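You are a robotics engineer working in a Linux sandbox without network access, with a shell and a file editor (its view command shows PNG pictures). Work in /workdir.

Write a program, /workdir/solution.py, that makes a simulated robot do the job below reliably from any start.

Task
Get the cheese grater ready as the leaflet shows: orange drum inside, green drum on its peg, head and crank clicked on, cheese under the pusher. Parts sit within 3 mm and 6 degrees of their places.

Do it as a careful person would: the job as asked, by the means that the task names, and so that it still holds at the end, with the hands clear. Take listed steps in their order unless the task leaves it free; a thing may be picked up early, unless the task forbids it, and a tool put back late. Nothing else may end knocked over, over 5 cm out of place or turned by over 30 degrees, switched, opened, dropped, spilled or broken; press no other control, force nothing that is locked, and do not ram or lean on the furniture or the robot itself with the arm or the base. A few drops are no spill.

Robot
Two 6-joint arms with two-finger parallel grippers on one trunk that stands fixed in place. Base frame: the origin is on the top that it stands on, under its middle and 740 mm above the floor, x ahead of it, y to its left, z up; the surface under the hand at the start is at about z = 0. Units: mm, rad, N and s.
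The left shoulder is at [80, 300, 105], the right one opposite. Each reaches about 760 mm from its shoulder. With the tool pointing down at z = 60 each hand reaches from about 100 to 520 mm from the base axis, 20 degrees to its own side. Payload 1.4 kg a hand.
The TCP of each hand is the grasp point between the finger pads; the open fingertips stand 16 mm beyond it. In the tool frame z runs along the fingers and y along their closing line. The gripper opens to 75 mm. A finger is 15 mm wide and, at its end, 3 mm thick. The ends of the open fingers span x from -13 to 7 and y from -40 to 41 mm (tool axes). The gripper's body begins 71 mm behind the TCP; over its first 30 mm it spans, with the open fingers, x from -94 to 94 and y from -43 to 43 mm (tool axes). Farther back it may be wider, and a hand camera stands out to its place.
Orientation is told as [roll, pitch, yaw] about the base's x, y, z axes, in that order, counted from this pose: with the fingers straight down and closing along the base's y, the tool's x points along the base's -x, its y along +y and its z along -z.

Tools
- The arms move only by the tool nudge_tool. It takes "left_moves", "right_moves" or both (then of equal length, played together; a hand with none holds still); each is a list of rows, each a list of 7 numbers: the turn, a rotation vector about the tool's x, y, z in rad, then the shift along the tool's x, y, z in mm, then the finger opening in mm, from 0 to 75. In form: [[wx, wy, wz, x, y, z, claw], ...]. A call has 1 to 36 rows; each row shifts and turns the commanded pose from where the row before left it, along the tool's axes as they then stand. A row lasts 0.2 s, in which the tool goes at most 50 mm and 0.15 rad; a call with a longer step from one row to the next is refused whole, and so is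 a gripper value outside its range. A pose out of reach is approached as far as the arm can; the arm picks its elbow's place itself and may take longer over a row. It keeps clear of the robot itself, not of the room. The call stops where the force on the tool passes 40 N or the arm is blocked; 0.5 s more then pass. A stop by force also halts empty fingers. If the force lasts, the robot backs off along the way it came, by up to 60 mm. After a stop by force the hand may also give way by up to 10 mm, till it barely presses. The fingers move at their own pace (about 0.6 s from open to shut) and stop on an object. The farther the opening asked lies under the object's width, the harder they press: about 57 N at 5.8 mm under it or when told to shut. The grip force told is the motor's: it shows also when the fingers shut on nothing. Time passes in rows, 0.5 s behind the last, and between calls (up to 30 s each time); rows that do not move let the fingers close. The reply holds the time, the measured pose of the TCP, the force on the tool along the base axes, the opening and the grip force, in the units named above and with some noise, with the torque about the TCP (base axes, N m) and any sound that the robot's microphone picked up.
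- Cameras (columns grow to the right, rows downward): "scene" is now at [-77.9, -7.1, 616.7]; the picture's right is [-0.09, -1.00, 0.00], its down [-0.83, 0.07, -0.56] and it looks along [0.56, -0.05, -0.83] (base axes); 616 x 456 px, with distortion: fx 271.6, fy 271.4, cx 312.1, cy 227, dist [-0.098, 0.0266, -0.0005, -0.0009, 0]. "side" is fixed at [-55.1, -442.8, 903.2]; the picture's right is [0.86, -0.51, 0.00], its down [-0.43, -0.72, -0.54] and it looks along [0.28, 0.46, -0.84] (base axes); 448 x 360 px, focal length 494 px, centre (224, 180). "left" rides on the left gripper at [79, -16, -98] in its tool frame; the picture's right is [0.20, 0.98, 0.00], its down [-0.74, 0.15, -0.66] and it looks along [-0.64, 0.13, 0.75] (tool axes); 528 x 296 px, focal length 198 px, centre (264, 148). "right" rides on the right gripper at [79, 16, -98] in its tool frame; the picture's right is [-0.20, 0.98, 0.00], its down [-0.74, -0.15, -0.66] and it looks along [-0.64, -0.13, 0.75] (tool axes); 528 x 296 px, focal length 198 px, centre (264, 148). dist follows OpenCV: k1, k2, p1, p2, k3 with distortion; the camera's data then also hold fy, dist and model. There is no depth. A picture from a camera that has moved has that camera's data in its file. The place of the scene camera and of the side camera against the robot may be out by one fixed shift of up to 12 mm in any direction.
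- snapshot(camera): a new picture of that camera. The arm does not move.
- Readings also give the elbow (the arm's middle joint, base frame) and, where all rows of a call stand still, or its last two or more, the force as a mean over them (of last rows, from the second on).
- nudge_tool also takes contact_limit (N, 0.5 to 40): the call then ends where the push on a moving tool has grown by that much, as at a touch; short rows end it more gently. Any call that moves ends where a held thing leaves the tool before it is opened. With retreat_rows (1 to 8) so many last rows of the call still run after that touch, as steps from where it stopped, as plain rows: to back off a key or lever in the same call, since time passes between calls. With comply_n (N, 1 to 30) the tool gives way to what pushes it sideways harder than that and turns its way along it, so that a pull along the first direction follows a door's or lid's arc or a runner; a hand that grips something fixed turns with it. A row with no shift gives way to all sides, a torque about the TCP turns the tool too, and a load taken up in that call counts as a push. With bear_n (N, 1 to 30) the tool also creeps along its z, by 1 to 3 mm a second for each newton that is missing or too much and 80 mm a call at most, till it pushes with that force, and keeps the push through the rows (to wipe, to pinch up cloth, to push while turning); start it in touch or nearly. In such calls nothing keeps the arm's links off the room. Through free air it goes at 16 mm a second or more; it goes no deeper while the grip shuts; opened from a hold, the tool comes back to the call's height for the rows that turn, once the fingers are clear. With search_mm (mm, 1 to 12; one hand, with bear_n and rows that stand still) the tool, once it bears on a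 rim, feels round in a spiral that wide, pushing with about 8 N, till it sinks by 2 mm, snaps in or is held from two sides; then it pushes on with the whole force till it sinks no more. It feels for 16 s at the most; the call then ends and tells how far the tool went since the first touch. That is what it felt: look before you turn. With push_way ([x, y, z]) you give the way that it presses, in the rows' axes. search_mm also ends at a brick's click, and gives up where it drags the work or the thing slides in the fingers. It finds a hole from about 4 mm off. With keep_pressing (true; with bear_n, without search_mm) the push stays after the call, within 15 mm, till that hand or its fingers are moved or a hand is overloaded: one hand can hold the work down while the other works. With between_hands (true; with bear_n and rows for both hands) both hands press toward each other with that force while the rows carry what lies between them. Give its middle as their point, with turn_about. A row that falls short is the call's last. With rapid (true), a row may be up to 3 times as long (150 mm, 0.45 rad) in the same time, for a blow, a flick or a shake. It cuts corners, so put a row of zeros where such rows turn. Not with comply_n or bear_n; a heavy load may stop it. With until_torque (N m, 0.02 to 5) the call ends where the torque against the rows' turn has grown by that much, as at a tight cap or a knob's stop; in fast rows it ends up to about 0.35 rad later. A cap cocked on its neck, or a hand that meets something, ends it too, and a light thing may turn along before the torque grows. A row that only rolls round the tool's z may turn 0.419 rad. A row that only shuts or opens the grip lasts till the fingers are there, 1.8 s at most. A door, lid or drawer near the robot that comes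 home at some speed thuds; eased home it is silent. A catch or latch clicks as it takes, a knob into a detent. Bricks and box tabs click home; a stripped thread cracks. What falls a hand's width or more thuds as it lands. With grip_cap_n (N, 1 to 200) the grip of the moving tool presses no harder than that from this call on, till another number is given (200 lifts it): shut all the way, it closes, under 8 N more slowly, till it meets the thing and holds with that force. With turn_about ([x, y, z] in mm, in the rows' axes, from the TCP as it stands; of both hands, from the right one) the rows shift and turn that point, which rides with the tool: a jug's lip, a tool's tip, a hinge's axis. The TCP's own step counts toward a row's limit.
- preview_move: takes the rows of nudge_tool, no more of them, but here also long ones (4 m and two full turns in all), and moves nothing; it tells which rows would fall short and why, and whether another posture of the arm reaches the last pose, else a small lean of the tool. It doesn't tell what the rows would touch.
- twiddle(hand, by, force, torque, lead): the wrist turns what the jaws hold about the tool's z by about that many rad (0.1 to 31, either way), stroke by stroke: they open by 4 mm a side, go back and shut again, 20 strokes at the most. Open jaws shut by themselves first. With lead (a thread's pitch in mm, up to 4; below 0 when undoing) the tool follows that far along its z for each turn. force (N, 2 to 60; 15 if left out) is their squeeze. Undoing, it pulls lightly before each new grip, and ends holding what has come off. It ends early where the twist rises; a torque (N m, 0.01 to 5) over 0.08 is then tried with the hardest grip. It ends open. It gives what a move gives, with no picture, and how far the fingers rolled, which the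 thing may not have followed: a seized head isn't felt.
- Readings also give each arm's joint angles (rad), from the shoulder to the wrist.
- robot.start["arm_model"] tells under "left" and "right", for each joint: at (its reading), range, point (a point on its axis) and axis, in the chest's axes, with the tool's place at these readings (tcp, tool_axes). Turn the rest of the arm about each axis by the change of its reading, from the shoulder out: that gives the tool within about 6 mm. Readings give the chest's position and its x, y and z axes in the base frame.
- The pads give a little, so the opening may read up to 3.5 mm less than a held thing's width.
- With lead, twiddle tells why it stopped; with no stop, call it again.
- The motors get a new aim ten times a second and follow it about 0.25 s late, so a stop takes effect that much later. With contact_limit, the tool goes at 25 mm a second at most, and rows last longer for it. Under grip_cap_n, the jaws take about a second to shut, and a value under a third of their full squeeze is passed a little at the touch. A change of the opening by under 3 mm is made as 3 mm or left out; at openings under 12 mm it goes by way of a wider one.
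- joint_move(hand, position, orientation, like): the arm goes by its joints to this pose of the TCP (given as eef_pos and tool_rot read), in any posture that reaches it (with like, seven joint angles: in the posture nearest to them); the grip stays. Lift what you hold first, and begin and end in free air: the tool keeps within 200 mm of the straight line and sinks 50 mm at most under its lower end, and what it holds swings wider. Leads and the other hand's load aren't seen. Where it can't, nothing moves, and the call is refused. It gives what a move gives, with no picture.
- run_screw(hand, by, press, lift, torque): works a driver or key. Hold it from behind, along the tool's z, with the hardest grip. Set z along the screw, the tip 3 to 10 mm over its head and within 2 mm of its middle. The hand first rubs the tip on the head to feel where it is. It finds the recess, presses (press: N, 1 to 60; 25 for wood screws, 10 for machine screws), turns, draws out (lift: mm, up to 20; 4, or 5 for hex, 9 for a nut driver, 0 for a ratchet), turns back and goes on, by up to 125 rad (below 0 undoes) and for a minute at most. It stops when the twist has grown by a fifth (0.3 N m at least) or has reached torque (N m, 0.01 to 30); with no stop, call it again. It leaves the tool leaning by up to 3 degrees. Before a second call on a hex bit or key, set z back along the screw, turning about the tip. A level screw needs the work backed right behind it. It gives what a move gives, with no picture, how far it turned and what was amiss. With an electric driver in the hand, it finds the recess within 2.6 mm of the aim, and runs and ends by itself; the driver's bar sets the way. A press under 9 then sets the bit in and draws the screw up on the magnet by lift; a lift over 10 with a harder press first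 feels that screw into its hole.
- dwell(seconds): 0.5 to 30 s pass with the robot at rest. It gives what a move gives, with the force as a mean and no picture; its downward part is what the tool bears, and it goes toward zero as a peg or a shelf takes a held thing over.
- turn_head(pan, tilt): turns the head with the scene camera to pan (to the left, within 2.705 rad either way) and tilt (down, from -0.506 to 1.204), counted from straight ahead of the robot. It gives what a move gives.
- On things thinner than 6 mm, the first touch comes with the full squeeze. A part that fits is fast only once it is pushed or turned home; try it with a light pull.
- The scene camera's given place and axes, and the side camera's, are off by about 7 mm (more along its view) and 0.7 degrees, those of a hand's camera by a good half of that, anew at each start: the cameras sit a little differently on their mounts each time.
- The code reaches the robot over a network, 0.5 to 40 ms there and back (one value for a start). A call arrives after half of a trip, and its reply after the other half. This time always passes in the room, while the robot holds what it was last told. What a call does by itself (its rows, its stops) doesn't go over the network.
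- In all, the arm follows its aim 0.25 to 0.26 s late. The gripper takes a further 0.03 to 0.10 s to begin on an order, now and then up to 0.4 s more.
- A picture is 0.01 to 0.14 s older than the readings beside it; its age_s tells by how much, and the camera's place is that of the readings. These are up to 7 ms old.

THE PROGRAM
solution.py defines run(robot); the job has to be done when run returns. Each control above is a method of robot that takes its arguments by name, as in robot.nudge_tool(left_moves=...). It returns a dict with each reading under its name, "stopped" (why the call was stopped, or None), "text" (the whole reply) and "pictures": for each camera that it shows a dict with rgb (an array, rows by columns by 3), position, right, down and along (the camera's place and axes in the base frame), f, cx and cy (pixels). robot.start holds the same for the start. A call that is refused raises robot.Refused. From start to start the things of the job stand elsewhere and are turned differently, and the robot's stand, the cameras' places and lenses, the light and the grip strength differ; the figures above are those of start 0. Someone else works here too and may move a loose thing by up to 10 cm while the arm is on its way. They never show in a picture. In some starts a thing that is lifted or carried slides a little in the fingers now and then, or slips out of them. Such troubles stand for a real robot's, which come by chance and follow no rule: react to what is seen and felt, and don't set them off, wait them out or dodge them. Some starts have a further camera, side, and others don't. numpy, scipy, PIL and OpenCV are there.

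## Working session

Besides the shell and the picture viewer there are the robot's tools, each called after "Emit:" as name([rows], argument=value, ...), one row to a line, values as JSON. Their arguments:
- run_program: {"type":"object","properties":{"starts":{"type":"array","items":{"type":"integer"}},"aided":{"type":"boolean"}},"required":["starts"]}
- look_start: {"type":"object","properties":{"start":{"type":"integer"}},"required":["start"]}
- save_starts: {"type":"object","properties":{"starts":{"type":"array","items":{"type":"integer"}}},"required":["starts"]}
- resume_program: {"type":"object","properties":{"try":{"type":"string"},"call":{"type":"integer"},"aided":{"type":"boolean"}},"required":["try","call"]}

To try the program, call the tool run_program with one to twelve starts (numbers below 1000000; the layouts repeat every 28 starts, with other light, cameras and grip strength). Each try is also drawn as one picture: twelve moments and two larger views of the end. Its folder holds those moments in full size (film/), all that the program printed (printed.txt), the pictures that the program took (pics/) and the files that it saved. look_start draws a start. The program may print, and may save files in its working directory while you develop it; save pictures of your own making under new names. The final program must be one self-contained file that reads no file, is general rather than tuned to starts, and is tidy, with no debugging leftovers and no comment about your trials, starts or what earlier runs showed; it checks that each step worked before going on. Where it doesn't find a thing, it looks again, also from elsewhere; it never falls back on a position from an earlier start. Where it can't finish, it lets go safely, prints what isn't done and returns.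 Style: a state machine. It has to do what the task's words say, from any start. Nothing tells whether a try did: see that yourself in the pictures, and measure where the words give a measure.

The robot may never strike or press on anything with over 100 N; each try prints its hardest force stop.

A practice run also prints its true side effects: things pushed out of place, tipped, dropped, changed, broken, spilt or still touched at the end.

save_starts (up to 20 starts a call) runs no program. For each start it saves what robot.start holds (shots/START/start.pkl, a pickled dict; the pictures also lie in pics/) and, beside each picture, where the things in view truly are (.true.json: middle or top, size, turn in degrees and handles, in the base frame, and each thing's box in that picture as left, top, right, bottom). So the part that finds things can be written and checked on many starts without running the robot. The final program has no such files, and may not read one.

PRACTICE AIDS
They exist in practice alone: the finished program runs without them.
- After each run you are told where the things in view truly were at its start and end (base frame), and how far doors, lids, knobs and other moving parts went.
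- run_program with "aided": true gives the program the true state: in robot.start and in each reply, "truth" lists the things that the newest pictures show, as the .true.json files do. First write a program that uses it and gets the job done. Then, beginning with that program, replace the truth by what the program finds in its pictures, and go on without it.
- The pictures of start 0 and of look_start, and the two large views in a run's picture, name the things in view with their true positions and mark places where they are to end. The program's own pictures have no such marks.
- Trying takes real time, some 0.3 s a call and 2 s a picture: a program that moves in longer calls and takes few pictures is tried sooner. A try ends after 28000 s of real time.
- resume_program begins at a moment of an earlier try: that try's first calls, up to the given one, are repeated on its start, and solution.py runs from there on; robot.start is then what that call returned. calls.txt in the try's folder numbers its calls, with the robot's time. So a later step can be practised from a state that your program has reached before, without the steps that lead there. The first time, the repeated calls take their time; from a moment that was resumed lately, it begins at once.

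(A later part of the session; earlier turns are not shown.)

```bash
cd /workdir; cat p/45_world*
```

```text
# ---------------------------------------------------------------- the estimate of where everything is

# What is unknown of each arm, six numbers apiece, with their spreads: the joints' zero points, their sag under torque,
# their play, what changes from posture to posture, and the poses of the arm's base and of its camera's mount.
ARM_ERRORS = {"zero": np.array([0.3, 0.3, 0.3, 2.6, 0.9, 2.4]) * DEG,
              "sag": np.array([0.02, 0.04, 0.04, 0.3, 0.3, 0.2]) * DEG,
              "play": np.full(6, 0.08 * DEG),
              "drift": np.array([0.08, 0.08, 0.08, 0.2, 0.2, 0.2]) * DEG,
              "base": np.array([0.25 * DEG, 0.3 * DEG, 0.1 * DEG, 10, 3.5, 2]),
              "mount": np.array([0.3 * DEG, 0.3 * DEG, 0.3 * DEG, 2.1, 2.1, 3.8])}
USUAL_ERRORS = {"sag": np.array([0, 0, 0, 0.2, 0.2, 0.2]) * DEG, "play": 0.13 * DEG, "base": (0, -0.85 * DEG, 0, 0, 0, 0)}
FIXED_CAMERA_ERRORS = np.array([0.6 * DEG, 0.6 * DEG, 0.6 * DEG, 7, 7, 9])
EDGE_BIAS, SIZE_BIAS = spread(0.25 * DEG, 0.15), 0.8
CREEP, PLAY, JOLT = spread(0.1 * DEG, 0.1), spread(1.5 * DEG, 1.2), spread(4 * DEG, 4)
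SLIP, SLIDE = np.array([0, 1.5 * DEG, 0, 1, 0, 1]), np.array([0.6 * DEG, 0.6 * DEG, 4 * DEG, 4, 4, 1.5])
SURE_FIT, GOOD_FIT, FAIR_FIT, POOR_FIT = 0.78, 0.68, 0.5, 0.38

Score = namedtuple("Score", "count share")
Thing = namedtuple("Thing", "mesh pose motion")
Match = namedtuple("Match", "weight pull count clear")


class World:
    """A Kalman filter over the errors of arms and cameras and over the parts' poses, fed with edges seen in pictures.

    A part's pose is kept against its parent: a hand, another part, or None for the table. A `motion` tells how a frame
    moves with each of the filter's numbers.
    """

    def __init__(self, fixed_cameras):
        spreads = {(hand, kind): value for hand in HANDS for kind, value in ARM_ERRORS.items()}
        spreads.update({camera: FIXED_CAMERA_ERRORS for camera in fixed_cameras}, **{name: np.zeros(6) for name in SHAPES})
        self.slots = {key: slice(6 * k, 6 * k + 6) for k, key in enumerate(spreads)}
        self.covariance = np.diag(np.concatenate(list(spreads.values())) ** 2)
        self.errors = np.zeros(len(self.covariance))
        for hand in HANDS:
            for kind, value in USUAL_ERRORS.items():
                self.errors[self.slots[hand, kind]] = value
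        self.accepted = self.errors.copy()
        self.local, self.lost, self.parent, self.postures, self.walls = {}, {}, {}, {}, np.full(2, np.inf)

    def error(self, *key):
        return self.errors[self.slots[key if len(key) > 1 else key[0]]]

    def motion(self, rows):
        motion = np.zeros((len(self.errors), 6))
        for key, value in rows.items():
            motion[self.slots[key]] = value
        return motion

    def base(self, hand):
        """What takes an arm's nominal frames to the true ones."""
        return about(BASE[hand][:3, 3], from_step(self.error(hand, "base")))

    def joint_errors(self, hand, posture):
        """How far the joints stand from their readings, and the share of each kind of error in that."""
        shares = {"zero": np.ones(6), "drift": np.ones(6), "sag": posture.torque,
                  "play": np.clip(posture.torque / 0.1 - posture.way, -1, 1)}
        return sum(share * self.error(hand, kind) for kind, share in shares.items()), shares

    def frame(self, key, postures):
        """Pose and motion of a hand's tool or of a part."""
        if key is None:
            return SAME, self.motion({})
        if key in HANDS:
            off, shares = self.joint_errors(key, postures[key])
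            q = postures[key].q + off
            axes = joint_twists(key, q)
            rows = {(key, kind): share[:, None] * axes for kind, share in shares.items()}
            return self.base(key) @ forward(key, q), self.motion({(key, "base"): twists(BASE[key]), **rows})
        above, motion = self.frame(self.parent[key], postures)
        centre = SHAPES[key].mesh.centre
        T = above @ self.local[key] @ about(centre, from_step(self.error(key)))
        return T, motion + self.motion({key: twists(T @ shift(centre))})

    def pose(self, key):
        return self.frame(key, self.postures)[0]

    def carrier(self, name):
        """The hand that carries a part, if any."""
        return self.carrier(self.parent[name]) if name in self.local else name

    def camera(self, picture):
        if picture.camera in HANDS:
            tool, motion = self.frame(picture.camera, picture.postures)
            key, mount = (picture.camera, "mount"), tool @ CAMERA[picture.camera]
        else:
            key, mount, motion = picture.camera, picture.given, 0
        return mount @ from_step(self.error(key)), motion + self.motion({key: twists(mount)})

    def family(self, name):
        """A part and all that sit on it."""
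        return [name] + [each for child in self.parent if self.parent[child] == name for each in self.family(child)]

    def put(self, name, T, doubt):
        """Sets a part, with what sat on it, on the table anew, forgetting all that was known of its pose."""
        slot = self.slots[name]
        self.local.update({each: self.lost.pop(each) for each in self.family(name) if each in self.lost})
        self.local[name], self.parent[name] = T, None
        self.errors[slot] = self.accepted[slot] = self.covariance[slot] = self.covariance[:, slot] = 0
        self.loosen(name, doubt)

    def forget(self, name):
        """Takes a part and what sits on it out of the world, noting where it was."""
        if name in self.local:
            self.attach(name, None)
            self.lost.update({each: self.local.pop(each) for each in self.family(name)})

    def loosen(self, key, doubt, axes=None):
        """Adds doubt to six of the numbers. That of a part may be given along other axes than its own."""
        ways = np.diag(doubt)
        if axes is not None:
            ways = ways @ twists(axes) @ inv(twists(self.pose(key) @ shift(SHAPES[key].mesh.centre)))
        self.covariance[self.slots[key], self.slots[key]] += ways.T @ ways

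    def shake(self, name, doubt, slip):
        """Allows for a part having moved and, if it is held, having slid and swivelled between the fingers."""
        self.loosen(name, doubt)
        if self.parent[name] in HANDS:
            self.loosen(name, slip * SLIP, self.pose(self.parent[name]))

    def jolt(self, name):
        """Allows for a part having been knocked. One that lies on the table by itself then slides along it."""
        if self.parent[name] or name in self.parent.values():
            self.shake(name, JOLT, 4)
        else:
            self.loosen(name, SLIDE, shift(apply(self.pose(name), SHAPES[name].mesh.centre)))
        if self.carrier(name):
            self.loosen((self.carrier(name), "drift"), 3 * ARM_ERRORS["drift"])

    def attach(self, name, parent):
        """Leaves a part where it is, but from now on it moves with another parent."""
        T, motion = self.frame(name, self.postures)
        above, carried = self.frame(parent, self.postures)
        slot, change = self.slots[name], np.eye(len(self.errors))
        change[slot] = ((motion - carried) @ inv(motion[slot])).T
        self.local[name], self.parent[name] = inv(above) @ T, parent
        self.errors[slot] = self.accepted[slot] = 0
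        self.covariance = change @ self.covariance @ change.T

    def guide(self, name):
        """Takes in that a part which has slid well into its seat is held in line by it, but for some play."""
        seat = SEATS[name]
        (T, motion), (host, carried) = self.frame(name, self.postures), self.frame(seat.host, self.postures)
        tip = SHAPES[name].twin_near(T, host @ seat.pose) @ shift(seat.tip)
        off, across = to_step(inv(host @ seat.pose @ shift(seat.tip)) @ tip), [0, 1, 3, 4]
        if seat.push and abs(off[5]) < seat.depth - 8 and norm(off[:2]) < 0.25 and norm(off[3:5]) < 12:
            slopes = ((motion - carried) @ inv(twists(tip)))[:, across]
            gain = self.covariance @ slopes @ inv(slopes.T @ self.covariance @ slopes + np.diag(PLAY[across] ** 2))
            self.accepted = self.errors - gain @ off[across]
            self.errors, self.covariance = self.accepted.copy(), self.covariance - gain @ slopes.T @ self.covariance

    def follow(self, postures):
        """Takes note that the arms have moved."""
        for hand, old in self.postures.items():
            slot, kept = self.slots[hand, "drift"], math.exp(-norm(postures[hand].q - old.q) / 0.4)
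            self.errors[slot] = self.accepted[slot] = self.errors[slot] * kept
            self.covariance[slot] *= kept
            self.covariance[:, slot] *= kept
            self.loosen((hand, "drift"), ARM_ERRORS["drift"] * math.sqrt(1 - kept ** 2))
            self.loosen((hand, "drift"), ARM_ERRORS["sag"] * (postures[hand].torque - old.torque) * kept)
        self.postures = postures

    def mark_robot(self, picture):
        to_camera, balls, radii = inv(self.camera(picture)[0]), [], []
        if norm(to_step(to_camera @ picture.marked_from) / spread(0.005, 2)) < 1:
            return
        picture.marked_from = inv(to_camera)
        for hand, posture in picture.postures.items():
            in_tool = PALM_BALLS[:0] if hand == picture.camera else hand_balls(hand, posture.width)
            centres, sizes = robot_balls(hand, posture.q + self.joint_errors(hand, posture)[0], in_tool)
            balls.append(apply(to_camera @ self.base(hand), centres))
            radii.append(sizes)
        tool = self.frame(picture.camera if picture.camera in HANDS else None, picture.postures)[0]
        picture.mark_robot(np.vstack([*balls, apply(to_camera, TRUNK_BALLS[:, :3])]),
                           np.concatenate([*radii, TRUNK_BALLS[:, 3]]), to_camera @ tool)

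    def things(self, picture):
        things = {name: Thing(SHAPES[name].mesh, *self.frame(name, picture.postures)) for name in self.local}
        things.update({hand: Thing(gripper_mesh(picture.postures[hand].width), *self.frame(hand, picture.postures))
                       for hand in HANDS})
        return things

    def visible_edges(self, picture, names):
        """For each named thing in view, the edge samples that nothing hides."""
        self.mark_robot(picture)
        camera, things, found = self.camera(picture)[0], self.things(picture), {}
        for name in names:
            mesh, T = things[name].mesh, inv(camera) @ things[name].pose
            if apply(T, mesh.centre)[2] < -mesh.radius:
                continue
            points, ways, faces, outline = mesh.edge_samples(inv(T)[:3, 3], (3 if mesh.radius < 200 else 6) / picture.f)
            seen = apply(T, points)
            keep = picture.shows(picture.pixels(seen), seen[:, 2] - (25 if name in HANDS else 0))
            if name in HANDS:
                keep &= outline & (points[:, 2] > -50)
            for other in things.values():
                if keep.any():
                    back = inv(other.pose) @ camera
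                    keep[keep] = ~other.mesh.hides(back[:3, 3], apply(back, seen[keep]))
            if keep.sum() >= 8:
                found[name] = points[keep], ways[keep], mesh.colours[faces[keep]], outline[keep]
        return found

    def match(self, picture, camera, name, edges, narrowing):
        """Looks for a thing's edges near where they should be: what that says of the filter's numbers."""
        points, ways, colours, outline = edges
        pose, motion = self.frame(name, picture.postures)
        middle = points.mean(0)
        motion = (motion - camera[1]) @ inv(twists(pose @ shift(middle)))
        T = inv(camera[0]) @ pose
        seen = apply(T, points)
        pixels, depth = picture.pixels(seen), np.maximum(seen[:, 2:], 10)
        normals = unit(picture.pixels(apply(T, points + 0.1 * ways)) - pixels)[:, ::-1] * (-1, 1)
        slopes = np.c_[normals, -(normals * seen[:, :2] / depth).sum(1)] * picture.f / depth @ T[:3, :3]
        slopes = np.c_[cross(points - middle, slopes), slopes]
        unsure = math.sqrt((slopes @ (motion.T @ self.covariance @ motion) * slopes).sum(1).mean() + 0.1)
        reach = max(3, round(min(3 * unsure, 30) * narrowing))
        offsets, clear = picture.find_edges(pixels, normals, colours, outline, reach)
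        if name not in HANDS:
            clear *= picture.shows(pixels + normals * offsets[:, None], depth[:, 0])
        scale = reach / 4
        weights = clear / (scale ** 2 + offsets ** 2) / 4
        weight = slopes.T @ (slopes * weights[:, None])
        ranging = np.r_[0, 0, 0, seen.mean(0) @ T[:3, :3]] * SIZE_BIAS / norm(pixels.std(0))
        bias = np.diag(EDGE_BIAS * max(1, depth.mean() / 130)) ** 2 + np.outer(ranging, ranging)
        trust = motion @ inv(np.eye(6) + weight @ bias)
        return Match(trust @ weight @ motion.T, trust @ (slopes.T @ (weights * offsets)), len(points),
                     (np.minimum(2 * clear, 1) * (abs(offsets) < 1.3)).sum())

    def fit(self, pictures, names, rounds=7, first=1.0):
        """Moves the estimate till the named things' edges lie on those in the pictures.

        Returns the weight of that evidence, and for each thing its count of edge samples and the share that was found.
        """
        for k in range(rounds):
            if k % 3 == 0:
                views = [self.visible_edges(picture, names) for picture in pictures]
            weight, pull, tally = np.zeros_like(self.covariance), 0, {name: np.zeros(2) for name in names}
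            for picture, view in zip(pictures, views):
                camera = self.camera(picture)
                for name, edges in view.items():
                    match = self.match(picture, camera, name, edges, first * (0.1 / first) ** (k / (rounds - 2)))
                    weight, pull = weight + match.weight, pull + match.pull
                    tally[name] += match.count, match.clear
            pull = pull + weight @ (self.errors - self.accepted)
            self.errors = self.accepted + self.covariance @ np.linalg.solve(np.eye(len(pull)) + weight @ self.covariance, pull)
        return weight, {name: Score(count, clear / (count + 5)) for name, (count, clear) in tally.items()}

    def accept(self, weight):
        """Keeps the last fit."""
        covariance = self.covariance @ inv(np.eye(len(weight)) + weight @ self.covariance)
        self.covariance, self.accepted = (covariance + covariance.T) / 2, self.errors.copy()

    def reject(self):
        self.errors = self.accepted.copy()

    def update(self, pictures, watched):
        """Takes in new pictures, allowing for a jolt to the watched parts and to those that they sit on.

        Returns each thing's count and share of edges.
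        """
        names = [*HANDS, *(name for name in self.local if name != "leaflet")]
        watched = [name for name in self.local if set(self.family(name)) & set(watched)]
        for name in self.local.keys() - SCENERY:
            self.shake(name, CREEP, 0.3)
        trial = deepcopy(self)
        for name in watched:
            trial.jolt(name)
        for name in filter(self.local.__contains__, SEATS):
            if SEATS[name].host in self.local:
                self.guide(name)
                trial.guide(name)
        scores = self.fit(pictures, names)[1]
        for name, score in trial.fit(pictures, names, 9)[1].items() if watched else ():
            if name in watched and score.share > scores[name].share + 0.8 / math.sqrt(score.count + 1):
                self.jolt(name)
                self.errors[self.slots[name]], scores[name] = trial.error(name), score
        self.accept(self.fit(pictures, [name for name in names if scores[name].share > POOR_FIT], 4, first=0.2)[0])
        return scores
```

```bash
cd /workdir; cat p/50_finding* p/60_space*
```

```text
# ---------------------------------------------------------------- finding things

CELL, CELLS, FIRST_CELL = 6.0, (28, 226, 136), np.array([-30.0, -620, 0])
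Trial = namedtuple("Trial", "share pose")


def colour_volume(world, pictures, colour):
    """For each cell over the table (by z, y, x), the share of the pictures that show that colour there."""
    total = np.zeros((*CELLS, 2), np.float32)
    for picture in pictures:
        world.mark_robot(picture)
        camera = world.camera(picture)[0]
        to_camera, alike = inv(camera), picture.colour_map(colour)
        covered, explained = np.zeros((2, *alike.shape), np.uint8)
        for name in set(world.local) - {"board"}:
            mesh, T = SHAPES[name].mesh, to_camera @ world.frame(name, picture.postures)[0]
            picture.paint(covered, mesh, T, 1)
            picture.paint(explained, mesh, T, 1, likeness(HUES[mesh.colours, :2], HUES[colour]) > 0.25)
        rays = np.dstack([*np.indices(alike.shape)[::-1], np.ones(alike.shape)]) @ (camera[:3, :3] @ inv(picture.lens)).T
        ground = camera[:2, 3] + rays[..., :2] * camera[2, 3] / np.maximum(-rays[..., 2:], 0.01)
        free = (rays[..., 2] < -0.2) & (ground < world.walls).all(-1) & (picture.robot_depth > 5e3)
        counts = np.where(covered, np.maximum(alike, 0), 1) * (free & (cv2.dilate(explained, np.ones((5, 5))) == 0))
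        layers = np.dstack([alike * counts, counts])
        for k in range(CELLS[0]):
            plane = picture.lens @ (to_camera @ shift(FIRST_CELL + k * CELL * Z))[:3, [0, 1, 3]] * (CELL, CELL, 1)
            total[k] += cv2.warpPerspective(layers, plane, CELLS[:0:-1], flags=cv2.INTER_LINEAR | cv2.WARP_INVERSE_MAP)
    return total[..., 0] / (total[..., 1] + 1)


def find_walls(world, pictures):
    """The table's wood ends at the walls ahead and to the left."""
    wood = colour_volume(world, pictures, WOOD)[0]
    ends = [np.flatnonzero(ndimage.minimum_filter1d(np.percentile(wood, 80, axis), 5) > 0.4)[-1] + 2 for axis in (0, 1)]
    world.walls = FIRST_CELL[:2] + CELL * np.array(ends)


def template(mesh, rest):
    """Points on a resting part that should show its colours and points beside it that should not, with their weights."""
    points, faces = mesh.surface_samples(4000)
    points, normals, colours = apply(rest, points), mesh.normals[faces] @ rest[:3, :3].T, mesh.colours[faces]
    outward = np.maximum((normals * (points - apply(rest, mesh.centre))).sum(1), 0)
    on = np.where(normals[:, 2] > 0.5, 4, normals[:, 2] > -0.5) * (colours != GREY)
    beside = (abs(normals[:, 2]) < 0.5) * outward * (colours != GREY)
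    on, beside = (np.searchsorted(np.cumsum(w), (np.arange(n) + 0.5) / n * w.sum()) for w, n in ((on, 90), (beside, 60)))
    rarity = np.bincount(colours[on])[colours[on]] ** -0.5
    return (np.vstack([points[on] - 2 * normals[on], points[beside] + 12 * normals[beside]]), colours[np.r_[on, beside]],
            np.r_[rarity / rarity.sum(), np.full(60, -0.7 / 60)])


def distinct(shape, poses, distance, angle):
    kept = []
    for T in poses:
        if all(np.any(np.array(shape.mismatch(T, other)) > (distance, angle)) for other in kept):
            kept.append(T)
            yield T


def likely_poses(world, pictures, name):
    """Resting poses of a part, those that go best with the colours in the pictures first."""
    shape, found = SHAPES[name], []
    pad = int(shape.mesh.radius / CELL) + 4
    volumes = {colour: np.pad(colour_volume(world, pictures, colour), ((0, 0), (pad, pad), (pad, pad)))
               for colour in set(shape.mesh.colours) - {GREY}}
    floor = FIRST_CELL + CELL * grid([0], *map(range, CELLS[1:]))[:, ::-1]
    under = {each: np.zeros(CELLS[1:], np.float32) for each in SCENERY}
    for each in under.keys() & world.local.keys() if name not in SCENERY else ():
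        under[each].flat = SHAPES[each].distance(world.pose(each), floor) < (-10 if each == "board" else 0)
    for rest in shape.rests:
        points, colours, weights = template(shape.solid, rest)
        for turned in distinct(shape, all_round(24 * math.ceil(shape.mesh.radius / 100)) @ rest, 5, 0.01):
            for height in (0,) if name in SCENERY else (0, BOARD_TOP, BOARD_TOP + PLATE_TOP):
                T = shift(0, 0, height) @ turned
                cells = (apply(T @ inv(rest), points) / CELL).round().astype(int) + (pad, pad, 0)
                score = -under["leaflet"] - under["board"] * (height == 0)
                for (i, j, k), colour, weight in zip(cells, colours, weights):
                    if 0 <= k < CELLS[0]:
                        cv2.scaleAdd(volumes[colour][k, j:j + CELLS[1], i:i + CELLS[2]], weight, score, score)
                for _ in range(2):
                    _, best, _, place = cv2.minMaxLoc(score)
                    found.append((best, shift(FIRST_CELL + CELL * np.r_[place, 0]) @ T))
                    cv2.circle(score, place, 10, -1, -1)
    return distinct(shape, [T for _, T in sorted(found, key=lambda item: -item[0])], 25, 0.5)


def first_doubt(name):
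    return np.array([0, 0, 0.025, 5, 5, 0]) if name in SCENERY else spread(0.1, 6)


def try_poses(world, pictures, name, guesses):
    """Fits a thing at each guess till one is sure; returns the share of its edges found at the best, and that pose."""
    trials = [Trial(-1, SAME)]
    for T in guesses:
        world.put(name, T, first_doubt(name))
        counts, shares = np.transpose(list(world.fit(pictures, world.family(name), 9)[1].values()))
        trials.append(Trial(shares @ counts / (counts.sum() + 10), world.pose(name)))
        world.reject()
        if trials[-1].share > SURE_FIT:
            break
    return max(trials, key=attrgetter("share"))


def locate(world, pictures, name):
    """Searches the pictures for a missing thing and sets it where it fits best, if it fits fairly anywhere."""
    shape, likely, trials = SHAPES[name], likely_poses(world, pictures, name), []
    slides = shift(np.outer(range(-72, 73, 18) if name in SCENERY else (), X))
    variants = np.vstack([about(shape.mesh.centre, all_round(4)), slides])
    guesses = [world.lost[name]] if name in world.lost else []
    if name in SEATS and SEATS[name].host in world.local:
        guesses.append(place_of(world, name))
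    for lot in (guesses, []):
        lot += islice(likely, 4 + 2 * len(shape.rests))
        trials.append(try_poses(world, pictures, name, lot))
        if trials[-1].share < SURE_FIT:
            trials.append(try_poses(world, pictures, name, distinct(shape, trials[-1].pose @ variants, 5, 0.1)))
        best = max(trials, key=attrgetter("share"))
        if best.share > FAIR_FIT + 0.1:
            break
    world.put(name, best.pose, first_doubt(name))
    if best.share < FAIR_FIT:
        world.forget(name)
    return name in world.local


def other_poses(world, name):
    """Where else a part may be: slid and swivelled between the fingers, stuck where it was to slide home, or turned."""
    parent, T = world.parent[name], world.pose(name)
    if parent in HANDS:
        tool = world.pose(parent)
        down = tool[:3, 1] * tool[2, 1] - Z
        return [shift(down * drop) @ tool @ turn("y", angle) @ inv(tool) @ T
                for angle, drop in grid(np.linspace(-1.2, 1.2, 9), range(0, 41, 10)) if abs(angle) * drop < 13]
    if parent and SEATS[name].short:
        return [shift(way_out(name, place_of(world, name)) * out) @ T for out in np.arange(8, SEATS[name].depth, 8)]
    return [T @ turned for turned in LOOKALIKES.get(name, ())]


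def reconsider(world, pictures, name, lost):
    """Moves a part to the best of its likely poses if it has been lost or if that fits the pictures clearly better."""
    parent, guesses = world.parent[name], other_poses(world, name)
    if not guesses:
        return
    share, T = try_poses(deepcopy(world), pictures, name, [world.pose(name)])
    needed = FAIR_FIT if lost else max(share + 0.12, GOOD_FIT)
    if share < GOOD_FIT:
        share, T = try_poses(deepcopy(world), pictures, name, [T, *guesses])
    if share > needed:
        world.put(name, T, first_doubt(name))
        world.attach(name, parent)


def find_everything(fixed_cameras, pictures):
    """First sight of the table. With each thing that is found, the errors of arms and cameras are worked out afresh."""
    world = World(fixed_cameras)
    world.follow(pictures[-1].postures)
    for hand in HANDS:
        world.accept(world.fit([picture for picture in pictures if picture.camera == hand][:3], [hand])[0])
    sketch = deepcopy(world)
    for name in SHAPES:
        if name == "leaflet":
            find_walls(sketch, pictures)
            world.walls = sketch.walls
        if locate(sketch, pictures, name):
            world.put(name, sketch.pose(name), 2 * first_doubt(name))
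            early = len(world.local) < 4
            weight = world.fit(pictures, list(world.local), 12 if early else 3, first=1 if early else 0.1)[0]
            sketch = deepcopy(world)
            sketch.accept(weight)
    return sketch


# ---------------------------------------------------------------- free space and routes

MIRROR = {hand: np.array([s, 1, 1, 1, s, s]) for hand, s in SIDE.items()}
PARKED = np.array([-0.1, -0.67, 1.7, 1.42, 0.12, -0.82])
OVERVIEWS = np.array([(0.14, 0.3, 1.28, 1.42, -0.6, 1.9), (-1.04, -0.3, 1.69, 1.42, -0.21, 0.91),
                      (-1.18, -0.33, 1.67, 1.42, 0.63, -1.89), (-0.43, -0.18, 0.99, 1.33, -0.14, -1.65),
                      (-0.42, 0.33, 0.81, 1.09, -0.5, -1.9), (-0.38, -0.7, 2.02, 1.42, 0.66, -1.9), PARKED])
TALLEST_PART, NEAREST_WALLS, LEAST_WRIST_REACH, PARKING_ROOM = 160.0, np.array([660.0, 430]), 40.0, 25.0


def is_parked(hand, q):
    return abs(q - PARKED * MIRROR[hand]).max() < 0.1


def ball_gaps(points, balls):
    """Distance from each point to the nearest of some balls."""
    points, centres = np.float32(points), np.float32(balls[..., :3])
    squares = norm(points)[..., None] ** 2 + norm(centres)[..., None, :] ** 2 - 2 * points @ np.swapaxes(centres, -1, -2)
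    return (np.sqrt(np.maximum(squares, 0)) - np.float32(balls[..., None, :, 3])).min(-1)


def part_balls(name, T):
    return np.c_[apply(T, SHAPES[name].points), np.full(len(SHAPES[name].points), 2)]


class Space:
    """One arm's true kinematics and all that is in its way; `other` is the posture of the other arm, if not the present."""

    def __init__(self, world, hand, other=None):
        self.hand, self.base, self.zero = hand, world.base(hand), world.joint_errors(hand, world.postures[hand])[0]
        self.things = {name: world.pose(name) for name in world.local if world.carrier(name) != hand}
        self.floor, self.walls = (0, world.walls - 12) if self.things else (TALLEST_PART, NEAREST_WALLS)
        self.load = np.vstack([np.zeros((0, 4)), *[part_balls(name, inv(world.pose(hand)) @ world.pose(name))
                                                   for name in world.local if world.carrier(name) == hand]])
        self.balls = TRUNK_BALLS
        self.avoid_other(world, world.postures[OTHER[hand]].q if other is None else other)

    def avoid_other(self, world, q):
        hand = OTHER[self.hand]
        centres, radii = robot_balls(hand, q + world.error(hand, "zero"), hand_balls(hand, world.postures[hand].width))
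        self.balls = np.vstack([self.balls, np.c_[apply(world.base(hand), centres), radii + PARKING_ROOM * is_parked(hand, q)]])

    def but(self, **things):
        """The same space with some things elsewhere, or gone where the pose is None."""
        space = copy(self)
        space.things = {name: T for name, T in {**self.things, **things}.items() if T is not None}
        return space

    def joints(self, tools):
        return inverse(self.hand, inv(self.base) @ tools) - self.zero

    def joints_leaning(self, tools):
        """Joint angles for tool poses, with the tool leaning outward a little where the wrist cannot bend far enough."""
        q = self.joints(tools)
        pivot = shift(tools[..., :3, 3]) @ turn("z", q[..., 0])
        return self.joints(pivot @ turn("y", np.clip(1.6 * (JOINT_HIGH[3] - 0.045 - q[..., 3]), -0.2, 0)) @ inv(pivot) @ tools)

    def tool(self, q):
        return self.base @ forward(self.hand, q + self.zero)

    def gaps(self, points, radii, close=()):
        """Room around balls. Things that may come close, and the table with its board, seem several times as far."""
        flat, radii = points.reshape(-1, 3), np.broadcast_to(radii, points.shape[:-1]).ravel()
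        gaps = np.minimum((flat[:, 2] - self.floor - radii) * (4 if "board" in close else 1), (self.walls - flat[:, :2]).min(1) - radii)
        for name, T in self.things.items():
            shape = SHAPES[name]
            near = np.flatnonzero((abs(apply(inv(T), flat) - shape.mesh.centre) - shape.mesh.half).max(1) - radii < 60)
            gaps[near] = np.minimum(gaps[near], (shape.distance(T, flat[near]) - radii[near]) * (4 if name in close else 1))
        return gaps.reshape(points.shape[:-1])

    def clearance(self, q, opening, close=(), loaded=False):
        """Least room around the arm for each row of joint angles."""
        in_tool = hand_balls(self.hand, opening)
        centres, radii = robot_balls(self.hand, q + self.zero, np.vstack([in_tool, self.load]) if loaded else in_tool)
        centres = apply(self.base, centres)
        upper, tool = len(ARM_BALLS[1]), sum(map(len, ARM_BALLS.values()))
        own = np.dstack([centres[:, :upper + 3], np.broadcast_to(radii[:upper + 3], (len(q), upper + 3))])
        wrist = link_frames(self.hand, q * (0, 1, 1, 1, 1, 1))[4][:, 0, 3] - BASE[self.hand][0, 3]
        as_read = apply(forward(self.hand, q), in_tool[..., :3])
        as_read[..., 1] = abs(as_read[..., 1])
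        return np.min([wrist - LEAST_WRIST_REACH, self.gaps(centres[:, upper - 2:], radii[upper - 2:], close).min(1),
                       (ball_gaps(centres[:, upper - 1:], self.balls) - radii[upper - 1:]).min(1),
                       (ball_gaps(centres[:, tool:], own) - radii[tool:]).min(1),
                       (ARM_FOOT.distance(BASE["left"], as_read).T - in_tool[..., 3]).min(1)], axis=0)

    def route(self, start, goal, opening):
        """Corners of a way for the arm and its load that keeps well clear of things, except where its ends do not."""
        rng, ends = np.random.default_rng(0), np.array([start, goal])
        room_at_ends = self.clearance(ends, opening, loaded=True)

        def toll(a, b):
            q = np.linspace(a, b, int(joint_distance(a, b) / 12) + 3)
            room = self.clearance(q, opening, loaded=True)
            needed = (room_at_ends - 2 + margin / 150 * joint_distance(q[:, None], ends)).min(1)
            return np.inf if (room < np.minimum(needed, margin)).any() else np.maximum(50 - room, 0).sum() * 0.8

        def scatter(count, width):
            nodes = start + rng.uniform(-0.2, 1.2, (count, 1)).clip(0, 1) * (goal - start)
            nodes += rng.uniform(0.1, 1, (count, 1)) * rng.normal((0, -0.35, -0.25, 0, 0, 0), width / JOINT_LEVERS, (count, 6))
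            return np.clip(nodes, JOINT_LOW + 0.06, JOINT_HIGH - 0.06)

        raised = self.joints_leaning(np.vstack([shift(0, 0, up) @ self.tool(ends) @ shift(0, 0, -back)
                                                for up, back in ((40, 0), (90, 0), (0, 50))]))
        usual = np.vstack([np.clip(raised, JOINT_LOW + 0.04, JOINT_HIGH - 0.04), PARKED * MIRROR[self.hand], scatter(60, 90)])
        for margin, hard in ((20, False), (20, True), (10, True)):
            nodes = explore(ends, scatter(700, 300), toll) if hard else usual[self.clearance(usual, opening, loaded=True) > 12]
            corners = cheapest_way(np.vstack([ends, *nodes]), toll)
            if corners is not None:
                return corners
        raise NoWay(f"no free way for the {self.hand} arm")


def explore(ends, targets, toll):
    """Grows trees of free ways from both ends toward the targets; returns the nodes of the first two ways that meet."""
    def nearest(tree, q):
        return tree[joint_distance(np.array([way[-1] for way in tree]), q).argmin()]

    trees = [[[end]] for end in ends]
    for target in targets:
        trees.reverse()
        way = nearest(trees[0], target)
        node = way[-1] + (target - way[-1]) * 130 / max(130, joint_distance(target, way[-1]))
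        if toll(way[-1], node) < np.inf:
            trees[0].append(way + [node])
            other = nearest(trees[1], node)
            if toll(node, other[-1]) < np.inf:
                return [*way[1:], node, *other[1:]]
    return []


def cheapest_way(nodes, toll):
    """The nodes that lead from the first to the second. A leg's toll is asked only once the leg lies on the best way."""
    costs = joint_distance(nodes[:, None], nodes) + 120
    asked, best = np.zeros(costs.shape, bool), (np.inf, None)
    for attempt in range(250):
        total, before = dijkstra(costs, indices=0, return_predecessors=True)
        if total[1] >= best[0] or (attempt > 40 and best[1] is not None):
            break
        way = [1]
        while way[0] != 0:
            way.insert(0, before[way[0]])
        for a, b in zip(way, way[1:]):
            if not asked[a, b]:
                asked[a, b] = asked[b, a] = True
                costs[a, b] = costs[b, a] = costs[a, b] + toll(nodes[a], nodes[b])
        best = min(best, (costs[way[:-1], way[1:]].sum(), nodes[way[1:]]), key=lambda option: option[0])
    return best[1]
```

```bash
cd /workdir; cat p/65_plans*
```

```text
# ---------------------------------------------------------------- choosing hands, grips and resting places

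STAND_OFF, LIFT, REGRASP_COST = 60.0, 45.0, 3.0
BACK = shift(0, 0, -STAND_OFF)

# One pick and place: the part's poses at both ends are the twins that go with the grip.
Move = namedtuple("Move", "name hand grip source target seated cost")


def shortfall(value, least, ample):
    """0 from ample upward, rising to 1 at the least that will do, and endless below that."""
    return np.where(value < least, np.inf, np.clip((ample - value) / (ample - least), 0, 1) ** 2)


def place_of(world, name):
    return world.pose(SEATS[name].host) @ SEATS[name].pose


def final_place(name, site):
    """A part's pose in the finished grater, with the stand at a site."""
    return site if name == "stand" else final_place(SEATS[name].host, site) @ SEATS[name].pose


def lone_space(world, hand):
    """The space of an arm while the other one is parked."""
    return Space(world, hand, PARKED * MIRROR[OTHER[hand]])


def way_out(name, T):
    """The direction in which a part at pose T leaves its seat."""
    return (T @ inv(SEATS[name].pose))[:3, :3] @ SEATS[name].out


def grip_costs(space, name, poses, seated=False, push=0.0, thorough=True):
    """For each pose of a part and each grip, the cost of taking or leaving it there, and the twin that is best for that."""
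    shape, seat = SHAPES[name], SEATS[name]
    tools = poses[:, None, None] @ shape.twins[:, None] @ np.array([grip.pose for grip in shape.grips])
    costs = np.full(tools.shape[:3], np.inf)
    out = way_out(name, poses[0]) if seated else Z
    tools = shift(out * seat.short * seated) @ tools
    index = np.nonzero((tools[..., 2, 2] < 0.2) & (joint_room(space.joints(tools)) > 0.04))
    tools, openings = tools[index], np.array([grip.opening for grip in shape.grips])[index[2]]
    travel = seat.depth + seat.lead - seat.short if seated else LIFT
    raised = np.stack([shift(out * travel / 2) @ tools, shift(out * travel) @ tools])
    q = np.vstack([space.joints(tools[None]), space.joints_leaning(np.stack([tools @ shift(0, 0, -STAND_OFF / 3), tools @ BACK])),
                   space.joints(raised) if seated else space.joints_leaning(raised)])
    cost = 3.5 * shortfall(joint_room(q).min(0), 0.025, 0.25) + 2 * shortfall(q[..., 2].min(0), 0, 1.0)
    cost += np.array([grip.cost for grip in shape.grips])[index[2]] + 0.15 * abs(q[0, :, 5])
    balls = hand_balls(space.hand, openings)
    cost += shortfall((apply(tools, balls[..., :3])[..., 2] - balls[..., 3]).min(1), 0, 1)
    fit = np.flatnonzero(cost < np.inf)
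    if thorough and len(fit):
        space = space.but(**{name: shift(out * seat.short * seated) @ poses[0]})
        close, widths = ("board", name, seated and seat.host), np.array([grip.width for grip in shape.grips])[index[2]]
        room = np.min([space.but(**{name: None}).clearance(q[0, fit], widths[fit], SHAPES),
                       *[space.clearance(each[fit], openings[fit], close) for each in q]], axis=0)
        cost[fit] += 8 * shortfall(room, 0, 28) + 20 * shortfall(room, 0, 6)
        for k in fit if push > 10 else ():
            tip = apply(poses[0], seat.tip)
            give = joint_torques(space.hand, q[0, k], -out * push, tip) / STIFFNESS
            cost[k] += 3 * shortfall(joint_room(q[0, k] + give), 0.02, 0.2) + 2 * norm(give)
            cost[k] += shortfall(-norm(cross(tools[k, :3, 3] - tip, out)), -25, -10)
    costs[index] = cost
    return costs.min(1), costs.argmin(1)


def footprint(name, T):
    """Discs (x, y, 0, radius) that cover the outline of a thing as seen from above."""
    corners = cv2.convexHull(np.float32(apply(T, SHAPES[name].solid.vertices)[:, :2]))[:, 0]
    outline = np.vstack([np.linspace(a, b, int(norm(b - a) / 15) + 2) for a, b in zip(corners, np.roll(corners, 1, axis=0))])
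    middle = (corners.min(0) + corners.max(0)) / 2
    return np.vstack([np.c_[outline, np.zeros((len(outline), 2))], (*middle, 0, norm(outline - middle).min())])


def resting_places(space, name, track):
    """Poses in which a part could be put down, on the roomiest flat spots that the arms reach well.

    They are clear of the stand's track and of the room that the hands need at its end.
    """
    shape, board = SHAPES[name], space.things["board"]
    keep_clear = [np.c_[apply(T, rectangle(110, 90, 0)), np.full(4, 62)] for T in track[::2]]
    keep_clear += [np.c_[apply(T, ball_row((-150, -35, 0), (130, -35, 0), 4)), np.full(4, 60)] for T in track[-1:]]
    spots = grid(np.arange(170, 531, 15), np.arange(-570, 481, 15), [0])
    edge = Prism.beyond(*(abs(apply(inv(board), spots)) - SHAPES["board"].mesh.half).T[:2])
    spots[:, 2] = BOARD_TOP * (edge < 0)
    others = space.but(**{name: None, "board": None})
    taken = np.vstack([footprint(other, T) for other, T in others.things.items()] + [TRUNK_BALLS, *keep_clear]) * (1, 1, 0, 1)
    room = np.minimum(ball_gaps(spots * (1, 1, 0), taken), (space.walls - 50 - spots[:, :2]).min(1))
    reach, places = np.array([norm(spots - base[:3, 3]) for base in BASE.values()]), []
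    for rest in shape.rests:
        points = apply(rest, shape.mesh.vertices)
        radius, foot = norm(points[:, :2]).max(), norm(points[points[:, 2] < BOARD_TOP + 3, :2]).max()
        costs = shortfall(room - radius, 12, 100) + shortfall(abs(edge) - foot, 6, 50) / 5 + abs(reach - 370).min(0) / 300
        costs += shortfall(-edge, -170, -90)
        turns = list(distinct(shape, all_round(12) @ rest, 5, 0.01))
        for k in range(10):
            best = (costs + (k % 2) * reach.max(0) / 200).argmin()
            if costs[best] < np.inf:
                places += [shift(spots[best]) @ T for T in turns]
                costs[norm(spots - spots[best]) < 70] = np.inf
    return np.array(places).reshape(-1, 4, 4)


def standing_out(world, name):
    """How far a part's leading point is aside of its way into the seat, and how far it still has to go."""
    place = place_of(world, name)
    offset, out = apply(SHAPES[name].twin_near(world.pose(name), place) - place, SEATS[name].tip), way_out(name, place)
    return offset - out * (offset @ out), offset @ out


def in_seat(world, name, margin=0.0):
    """Whether a part sticks in its seat, all the way or not, or stands within a margin before it."""
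    if name not in SEATS or not world.local.keys() >= {name, SEATS[name].host}:
        return False
    (aside, out), angle = standing_out(world, name), SHAPES[name].mismatch(world.pose(name), place_of(world, name))[1]
    return norm(aside) < 9 + margin and abs(out) < SEATS[name].depth + 3 * margin and angle < 0.25


def plan_move(world, name, shunned, track=()):
    """The first move of the cheapest chain that brings a part to its seat or, given the stand's track, out of the way."""
    shape, spaces, aside = SHAPES[name], [lone_space(world, hand) for hand in HANDS], len(track) > 0
    seat = final_place(name, track[-1]) if aside else place_of(world, name)
    poses = np.vstack([[shape.twin_near(world.pose(name), seat), seat], resting_places(spaces[0], name, track)])

    def rate(rows, **how):
        rated = [grip_costs(space, name, poses[rows], **how) for space in spaces]
        costs[rows], twins[rows] = (np.hstack(both) for both in zip(*rated))

    costs, twins = np.full((len(poses), 2 * len(shape.grips)), np.inf), np.zeros((len(poses), 2 * len(shape.grips)), int)
    rate([0], seated=in_seat(world, name))
    rate([1], seated=True, push=SEATS[name].push, thorough=not aside)
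    for hand, grip in shunned:
        alike = [norm(to_step(inv(grip.pose) @ each.pose) / spread(0.3, 15)) < 1 for each in shape.grips]
        costs[0].reshape(2, -1)[HANDS.index(hand), alike] += 3
    if aside or (costs[0] + costs[1]).min() > costs[0].min() + costs[1].min() + REGRASP_COST:
        for rows in np.array_split(np.arange(2, len(poses)), 10):
            rate(rows, thorough=False)
    goals, rated = np.where(np.arange(len(poses)) == 1, 0, np.inf), {0, 1}
    if aside:
        goals = np.r_[np.inf, np.inf, np.minimum((costs[2:] + costs[1]).min(1), 2 * REGRASP_COST)]
    while True:
        chain, total = cheapest_chain(costs, goals)
        if total == np.inf:
            raise NoWay(f"no way to grip and place the {name}")
        fresh = {row for _, row in chain} - rated
        if not fresh:
            break
        for row in fresh:
            rate([row])
        rated |= fresh
    column, row = chain[0]
    hand, grip = divmod(column, len(shape.grips))
    ends = [poses[end] @ shape.twins[twins[end, column]] for end in (0, row)]
    return Move(name, HANDS[hand], shape.grips[grip], *ends, row == 1, total)


def cheapest_chain(costs, goals):
    """Grips (columns) and poses (rows) that lead from the first row to a goal in at most three moves, and their cost."""
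    layers = [goals]
    for _ in range(2):
        onward = (costs + (costs + layers[-1][:, None]).min(0)).min(1) + REGRASP_COST
        layers.append(np.minimum(goals, np.r_[np.inf, np.inf, onward[2:]]))
    chain, totals, row = [], [], 0
    for remaining in layers[::-1]:
        options = costs[row] + costs + remaining[:, None]
        row, column = np.unravel_index(options.argmin(), options.shape)
        chain.append((column, row))
        totals.append(options.min())
        if goals[row] == remaining[row]:
            return chain, totals[0]


def hemmed_in(world, todo, site):
    """The parts that will be hard to grip once the grater has grown, at a site, up to their step."""
    spaces, built = [lone_space(world, hand) for hand in HANDS], {"stand": site}
    for name in todo:
        now, later = (min(grip_costs(space.but(**things), name, world.pose(name)[None])[0].min() for space in spaces)
                      for things in ({}, built))
        if later > now + REGRASP_COST and not in_seat(world, name):
            yield name
        built[name] = final_place(name, site)


def plan_or_make_room(world, name, shunned, track=()):
    """A move for a part or, where there is none, one that takes a loose neighbour away from it."""
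    try:
        return plan_move(world, name, shunned[name], track)
    except NoWay:
        gaps = {other: SHAPES[name].distance(world.pose(name), part_balls(other, world.pose(other))[:, :3]).min()
                for other in SEATS if other != name and not in_seat(world, other)}
        for other in sorted((other for other in gaps if gaps[other] < 120), key=gaps.get):
            with suppress(NoWay):
                return plan_move(world, other, shunned[other], [world.pose(name), *(track if len(track) else [world.pose("stand")])])
        raise


def plan_brace(world, name, hand):
    """A grip by which a hand can hold a seated part against a push."""
    shape, seat = SHAPES[name], place_of(world, name)
    (costs,), (twins,) = grip_costs(lone_space(world, hand), name, seat[None], seated=True, push=SEATS["crank"].push)
    if costs.min() == np.inf:
        raise NoWay(f"no way to hold the {name}")
    return Move(name, hand, shape.grips[costs.argmin()], *[seat @ shape.twins[twins[costs.argmin()]]] * 2, True, costs.min())


def plan_view(world, hand, point, along, busy):
    """Joint angles from which a free hand sees a point from the side, across the directions `along`, or None.

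    `busy` lists the postures that the other arm will take meanwhile.
    """
    space, rng, n = Space(world, hand), np.random.default_rng(0), 6000
    for q in busy:
        space.avoid_other(world, q)
    cameras = np.tile(SAME, (n, 1, 1))
    cameras[:, :3, :3] = Rotation.random(n, rng).as_matrix()
    cameras = shift(point) @ cameras @ shift(-rng.uniform((-0.25, -0.35, 1), (0.25, 0, 1), (n, 3)) * rng.uniform(150, 320, (n, 1)))
    q = space.joints(cameras @ inv(CAMERA[hand]))
    q, rays = q[joint_room(q) > 0.1], cameras[joint_room(q) > 0.1, :3, 3] - point
    sight = point + unit(rays)[:, None] * np.linspace(65, norm(rays), 10).T[..., None]
    blocked = np.minimum(space.gaps(sight, 0), ball_gaps(sight, space.balls)).min(1)
    costs = (norm(rays) / 200 + 1.5 * ((unit(rays) @ np.transpose(along)) ** 2).sum(1) + shortfall(blocked, 0, 30)
             + shortfall(space.clearance(q, OPEN), 22, 45) + shortfall(q[:, 2], 0.5, 1.0))
    return q[costs.argmin()] if np.isfinite(costs).any() else None


# ---------------------------------------------------------------- where the stand should be

StandPlan = namedtuple("StandPlan", "move track blockers")
BEST_SITE, SITE_LEEWAY = np.array([310, 0, -103 * DEG]), np.array([80, 65, 12 * DEG])
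STAND_LIFT, TRACK_POSES = 30.0, 19


def site_cost(world, T):
    """How ill a pose of the stand suits the arms, which work on the head from both ends. It must be level on the board."""
    corners = apply(inv(world.pose("board")) @ T, rectangle(190, 170, 0))
    if (abs(corners[:, :2]) > SHAPES["board"].mesh.half[:2]).any() or abs(corners[:, 2] - BOARD_TOP).max() > 7:
        return np.inf
    return norm((np.r_[T[:2, 3], heading(T)] - BEST_SITE) / SITE_LEEWAY) ** 2


def stand_tracks(world):
    """Ways over the table from where the stand is to sites that suit, each with the cost of its site."""
    now, t = world.pose("stand"), np.linspace(0, 1, TRACK_POSES)
    for x, y, yaw in BEST_SITE + SITE_LEEWAY * grid(np.linspace(-1, 0.8, 10), np.linspace(-1.2, 0.8, 6), (-0.7, 0, 0.7)):
        site = shift(x, y, BOARD_TOP) @ turn("z", yaw)
        cost = max(site_cost(world, shift(slip, 0, 0) @ site) for slip in (-12, 12))
        for early, late in ((0, 1), (0.5, 1), (0, 0.5)) if cost < 2.2 else ():
            turned, moved = np.interp(t, (early, late), (0, 1)), np.interp(t, (1 - late, 1 - early), (0, 1))
            places = np.c_[now[:2, 3] + np.outer(moved, site[:2, 3] - now[:2, 3]), np.full(len(t), BOARD_TOP)]
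            yield cost, shift(places) @ turn("z", heading(now) + turned * wrap(yaw - heading(now)))


def carrying_costs(space, start, track, most):
    """For each grip, the cost of carrying the stand along a track. Those that cost too much anyway are not checked."""
    holds = SHAPES["stand"].grips
    poses = np.array([grip.pose for grip in holds])[:, None]
    ends = np.array([start, track[-1]]) @ poses
    q = np.hstack([space.joints(ends), space.joints(shift(0, 0, STAND_LIFT) @ track @ poses), space.joints_leaning(ends @ BACK)])
    costs = [grip.cost for grip in holds] + 3.5 * shortfall(joint_room(q).min(1), 0.025, 0.25)
    for k in np.argsort(costs):
        costs[k] += 4 * shortfall(space.clearance(q[k], OPEN).min(), 4, 28) if costs[k] < most else np.inf
        most = min(most, costs[k])
    return costs


def plan_stand(world):
    """How to carry the stand to a good site, or else half of the way, and which parts have to make way first."""
    shape, options = SHAPES["stand"], []
    loose = sorted((name for name in SEATS if not in_seat(world, name)), key=lambda name: -SHAPES[name].mesh.radius)
    outlines = {name: footprint(name, world.pose(name)) for name in loose}
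    outlines["fixed"] = np.vstack([TRUNK_BALLS[TRUNK_BALLS[:, 2] < 100], footprint("leaflet", world.pose("leaflet"))])
    for cost, track in stand_tracks(world):
        gaps = {name: np.array([shape.prisms[0].distance(T, balls[:, :3] * (1, 1, 0) + 20 * Z) - balls[:, 3] for T in track]).min(1)
                for name, balls in outlines.items()}
        blockers = [name for name, gap in gaps.items() if gap.min() < min(14, gap[0] - 1) or gap[-1] < 25]
        if "fixed" not in blockers:
            cramped = sum(shortfall(gap[1:].min(), -50, 60) for name, gap in gaps.items() if name not in blockers)
            options.append((cost + cramped + 2 * len(blockers), len(options), track, blockers))
    for length in (TRACK_POSES, TRACK_POSES // 2):
        best, least = None, np.inf
        for cost, _, track, blockers in sorted(options)[:12]:
            for hand in HANDS if site_cost(world, track[length - 1]) < np.inf else ():
                space = lone_space(world, hand).but(stand=None, **dict.fromkeys(blockers))
                costs = cost + carrying_costs(space, world.pose("stand"), track[:length], least - cost)
                if costs.min() < least:
                    least, grip = costs.min(), shape.grips[costs.argmin()]
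                    move = Move("stand", hand, grip, world.pose("stand"), track[length - 1], False, least)
                    best = StandPlan(move, track[:length], blockers)
        if best:
            return best
    raise NoWay("no way to move the stand")
```

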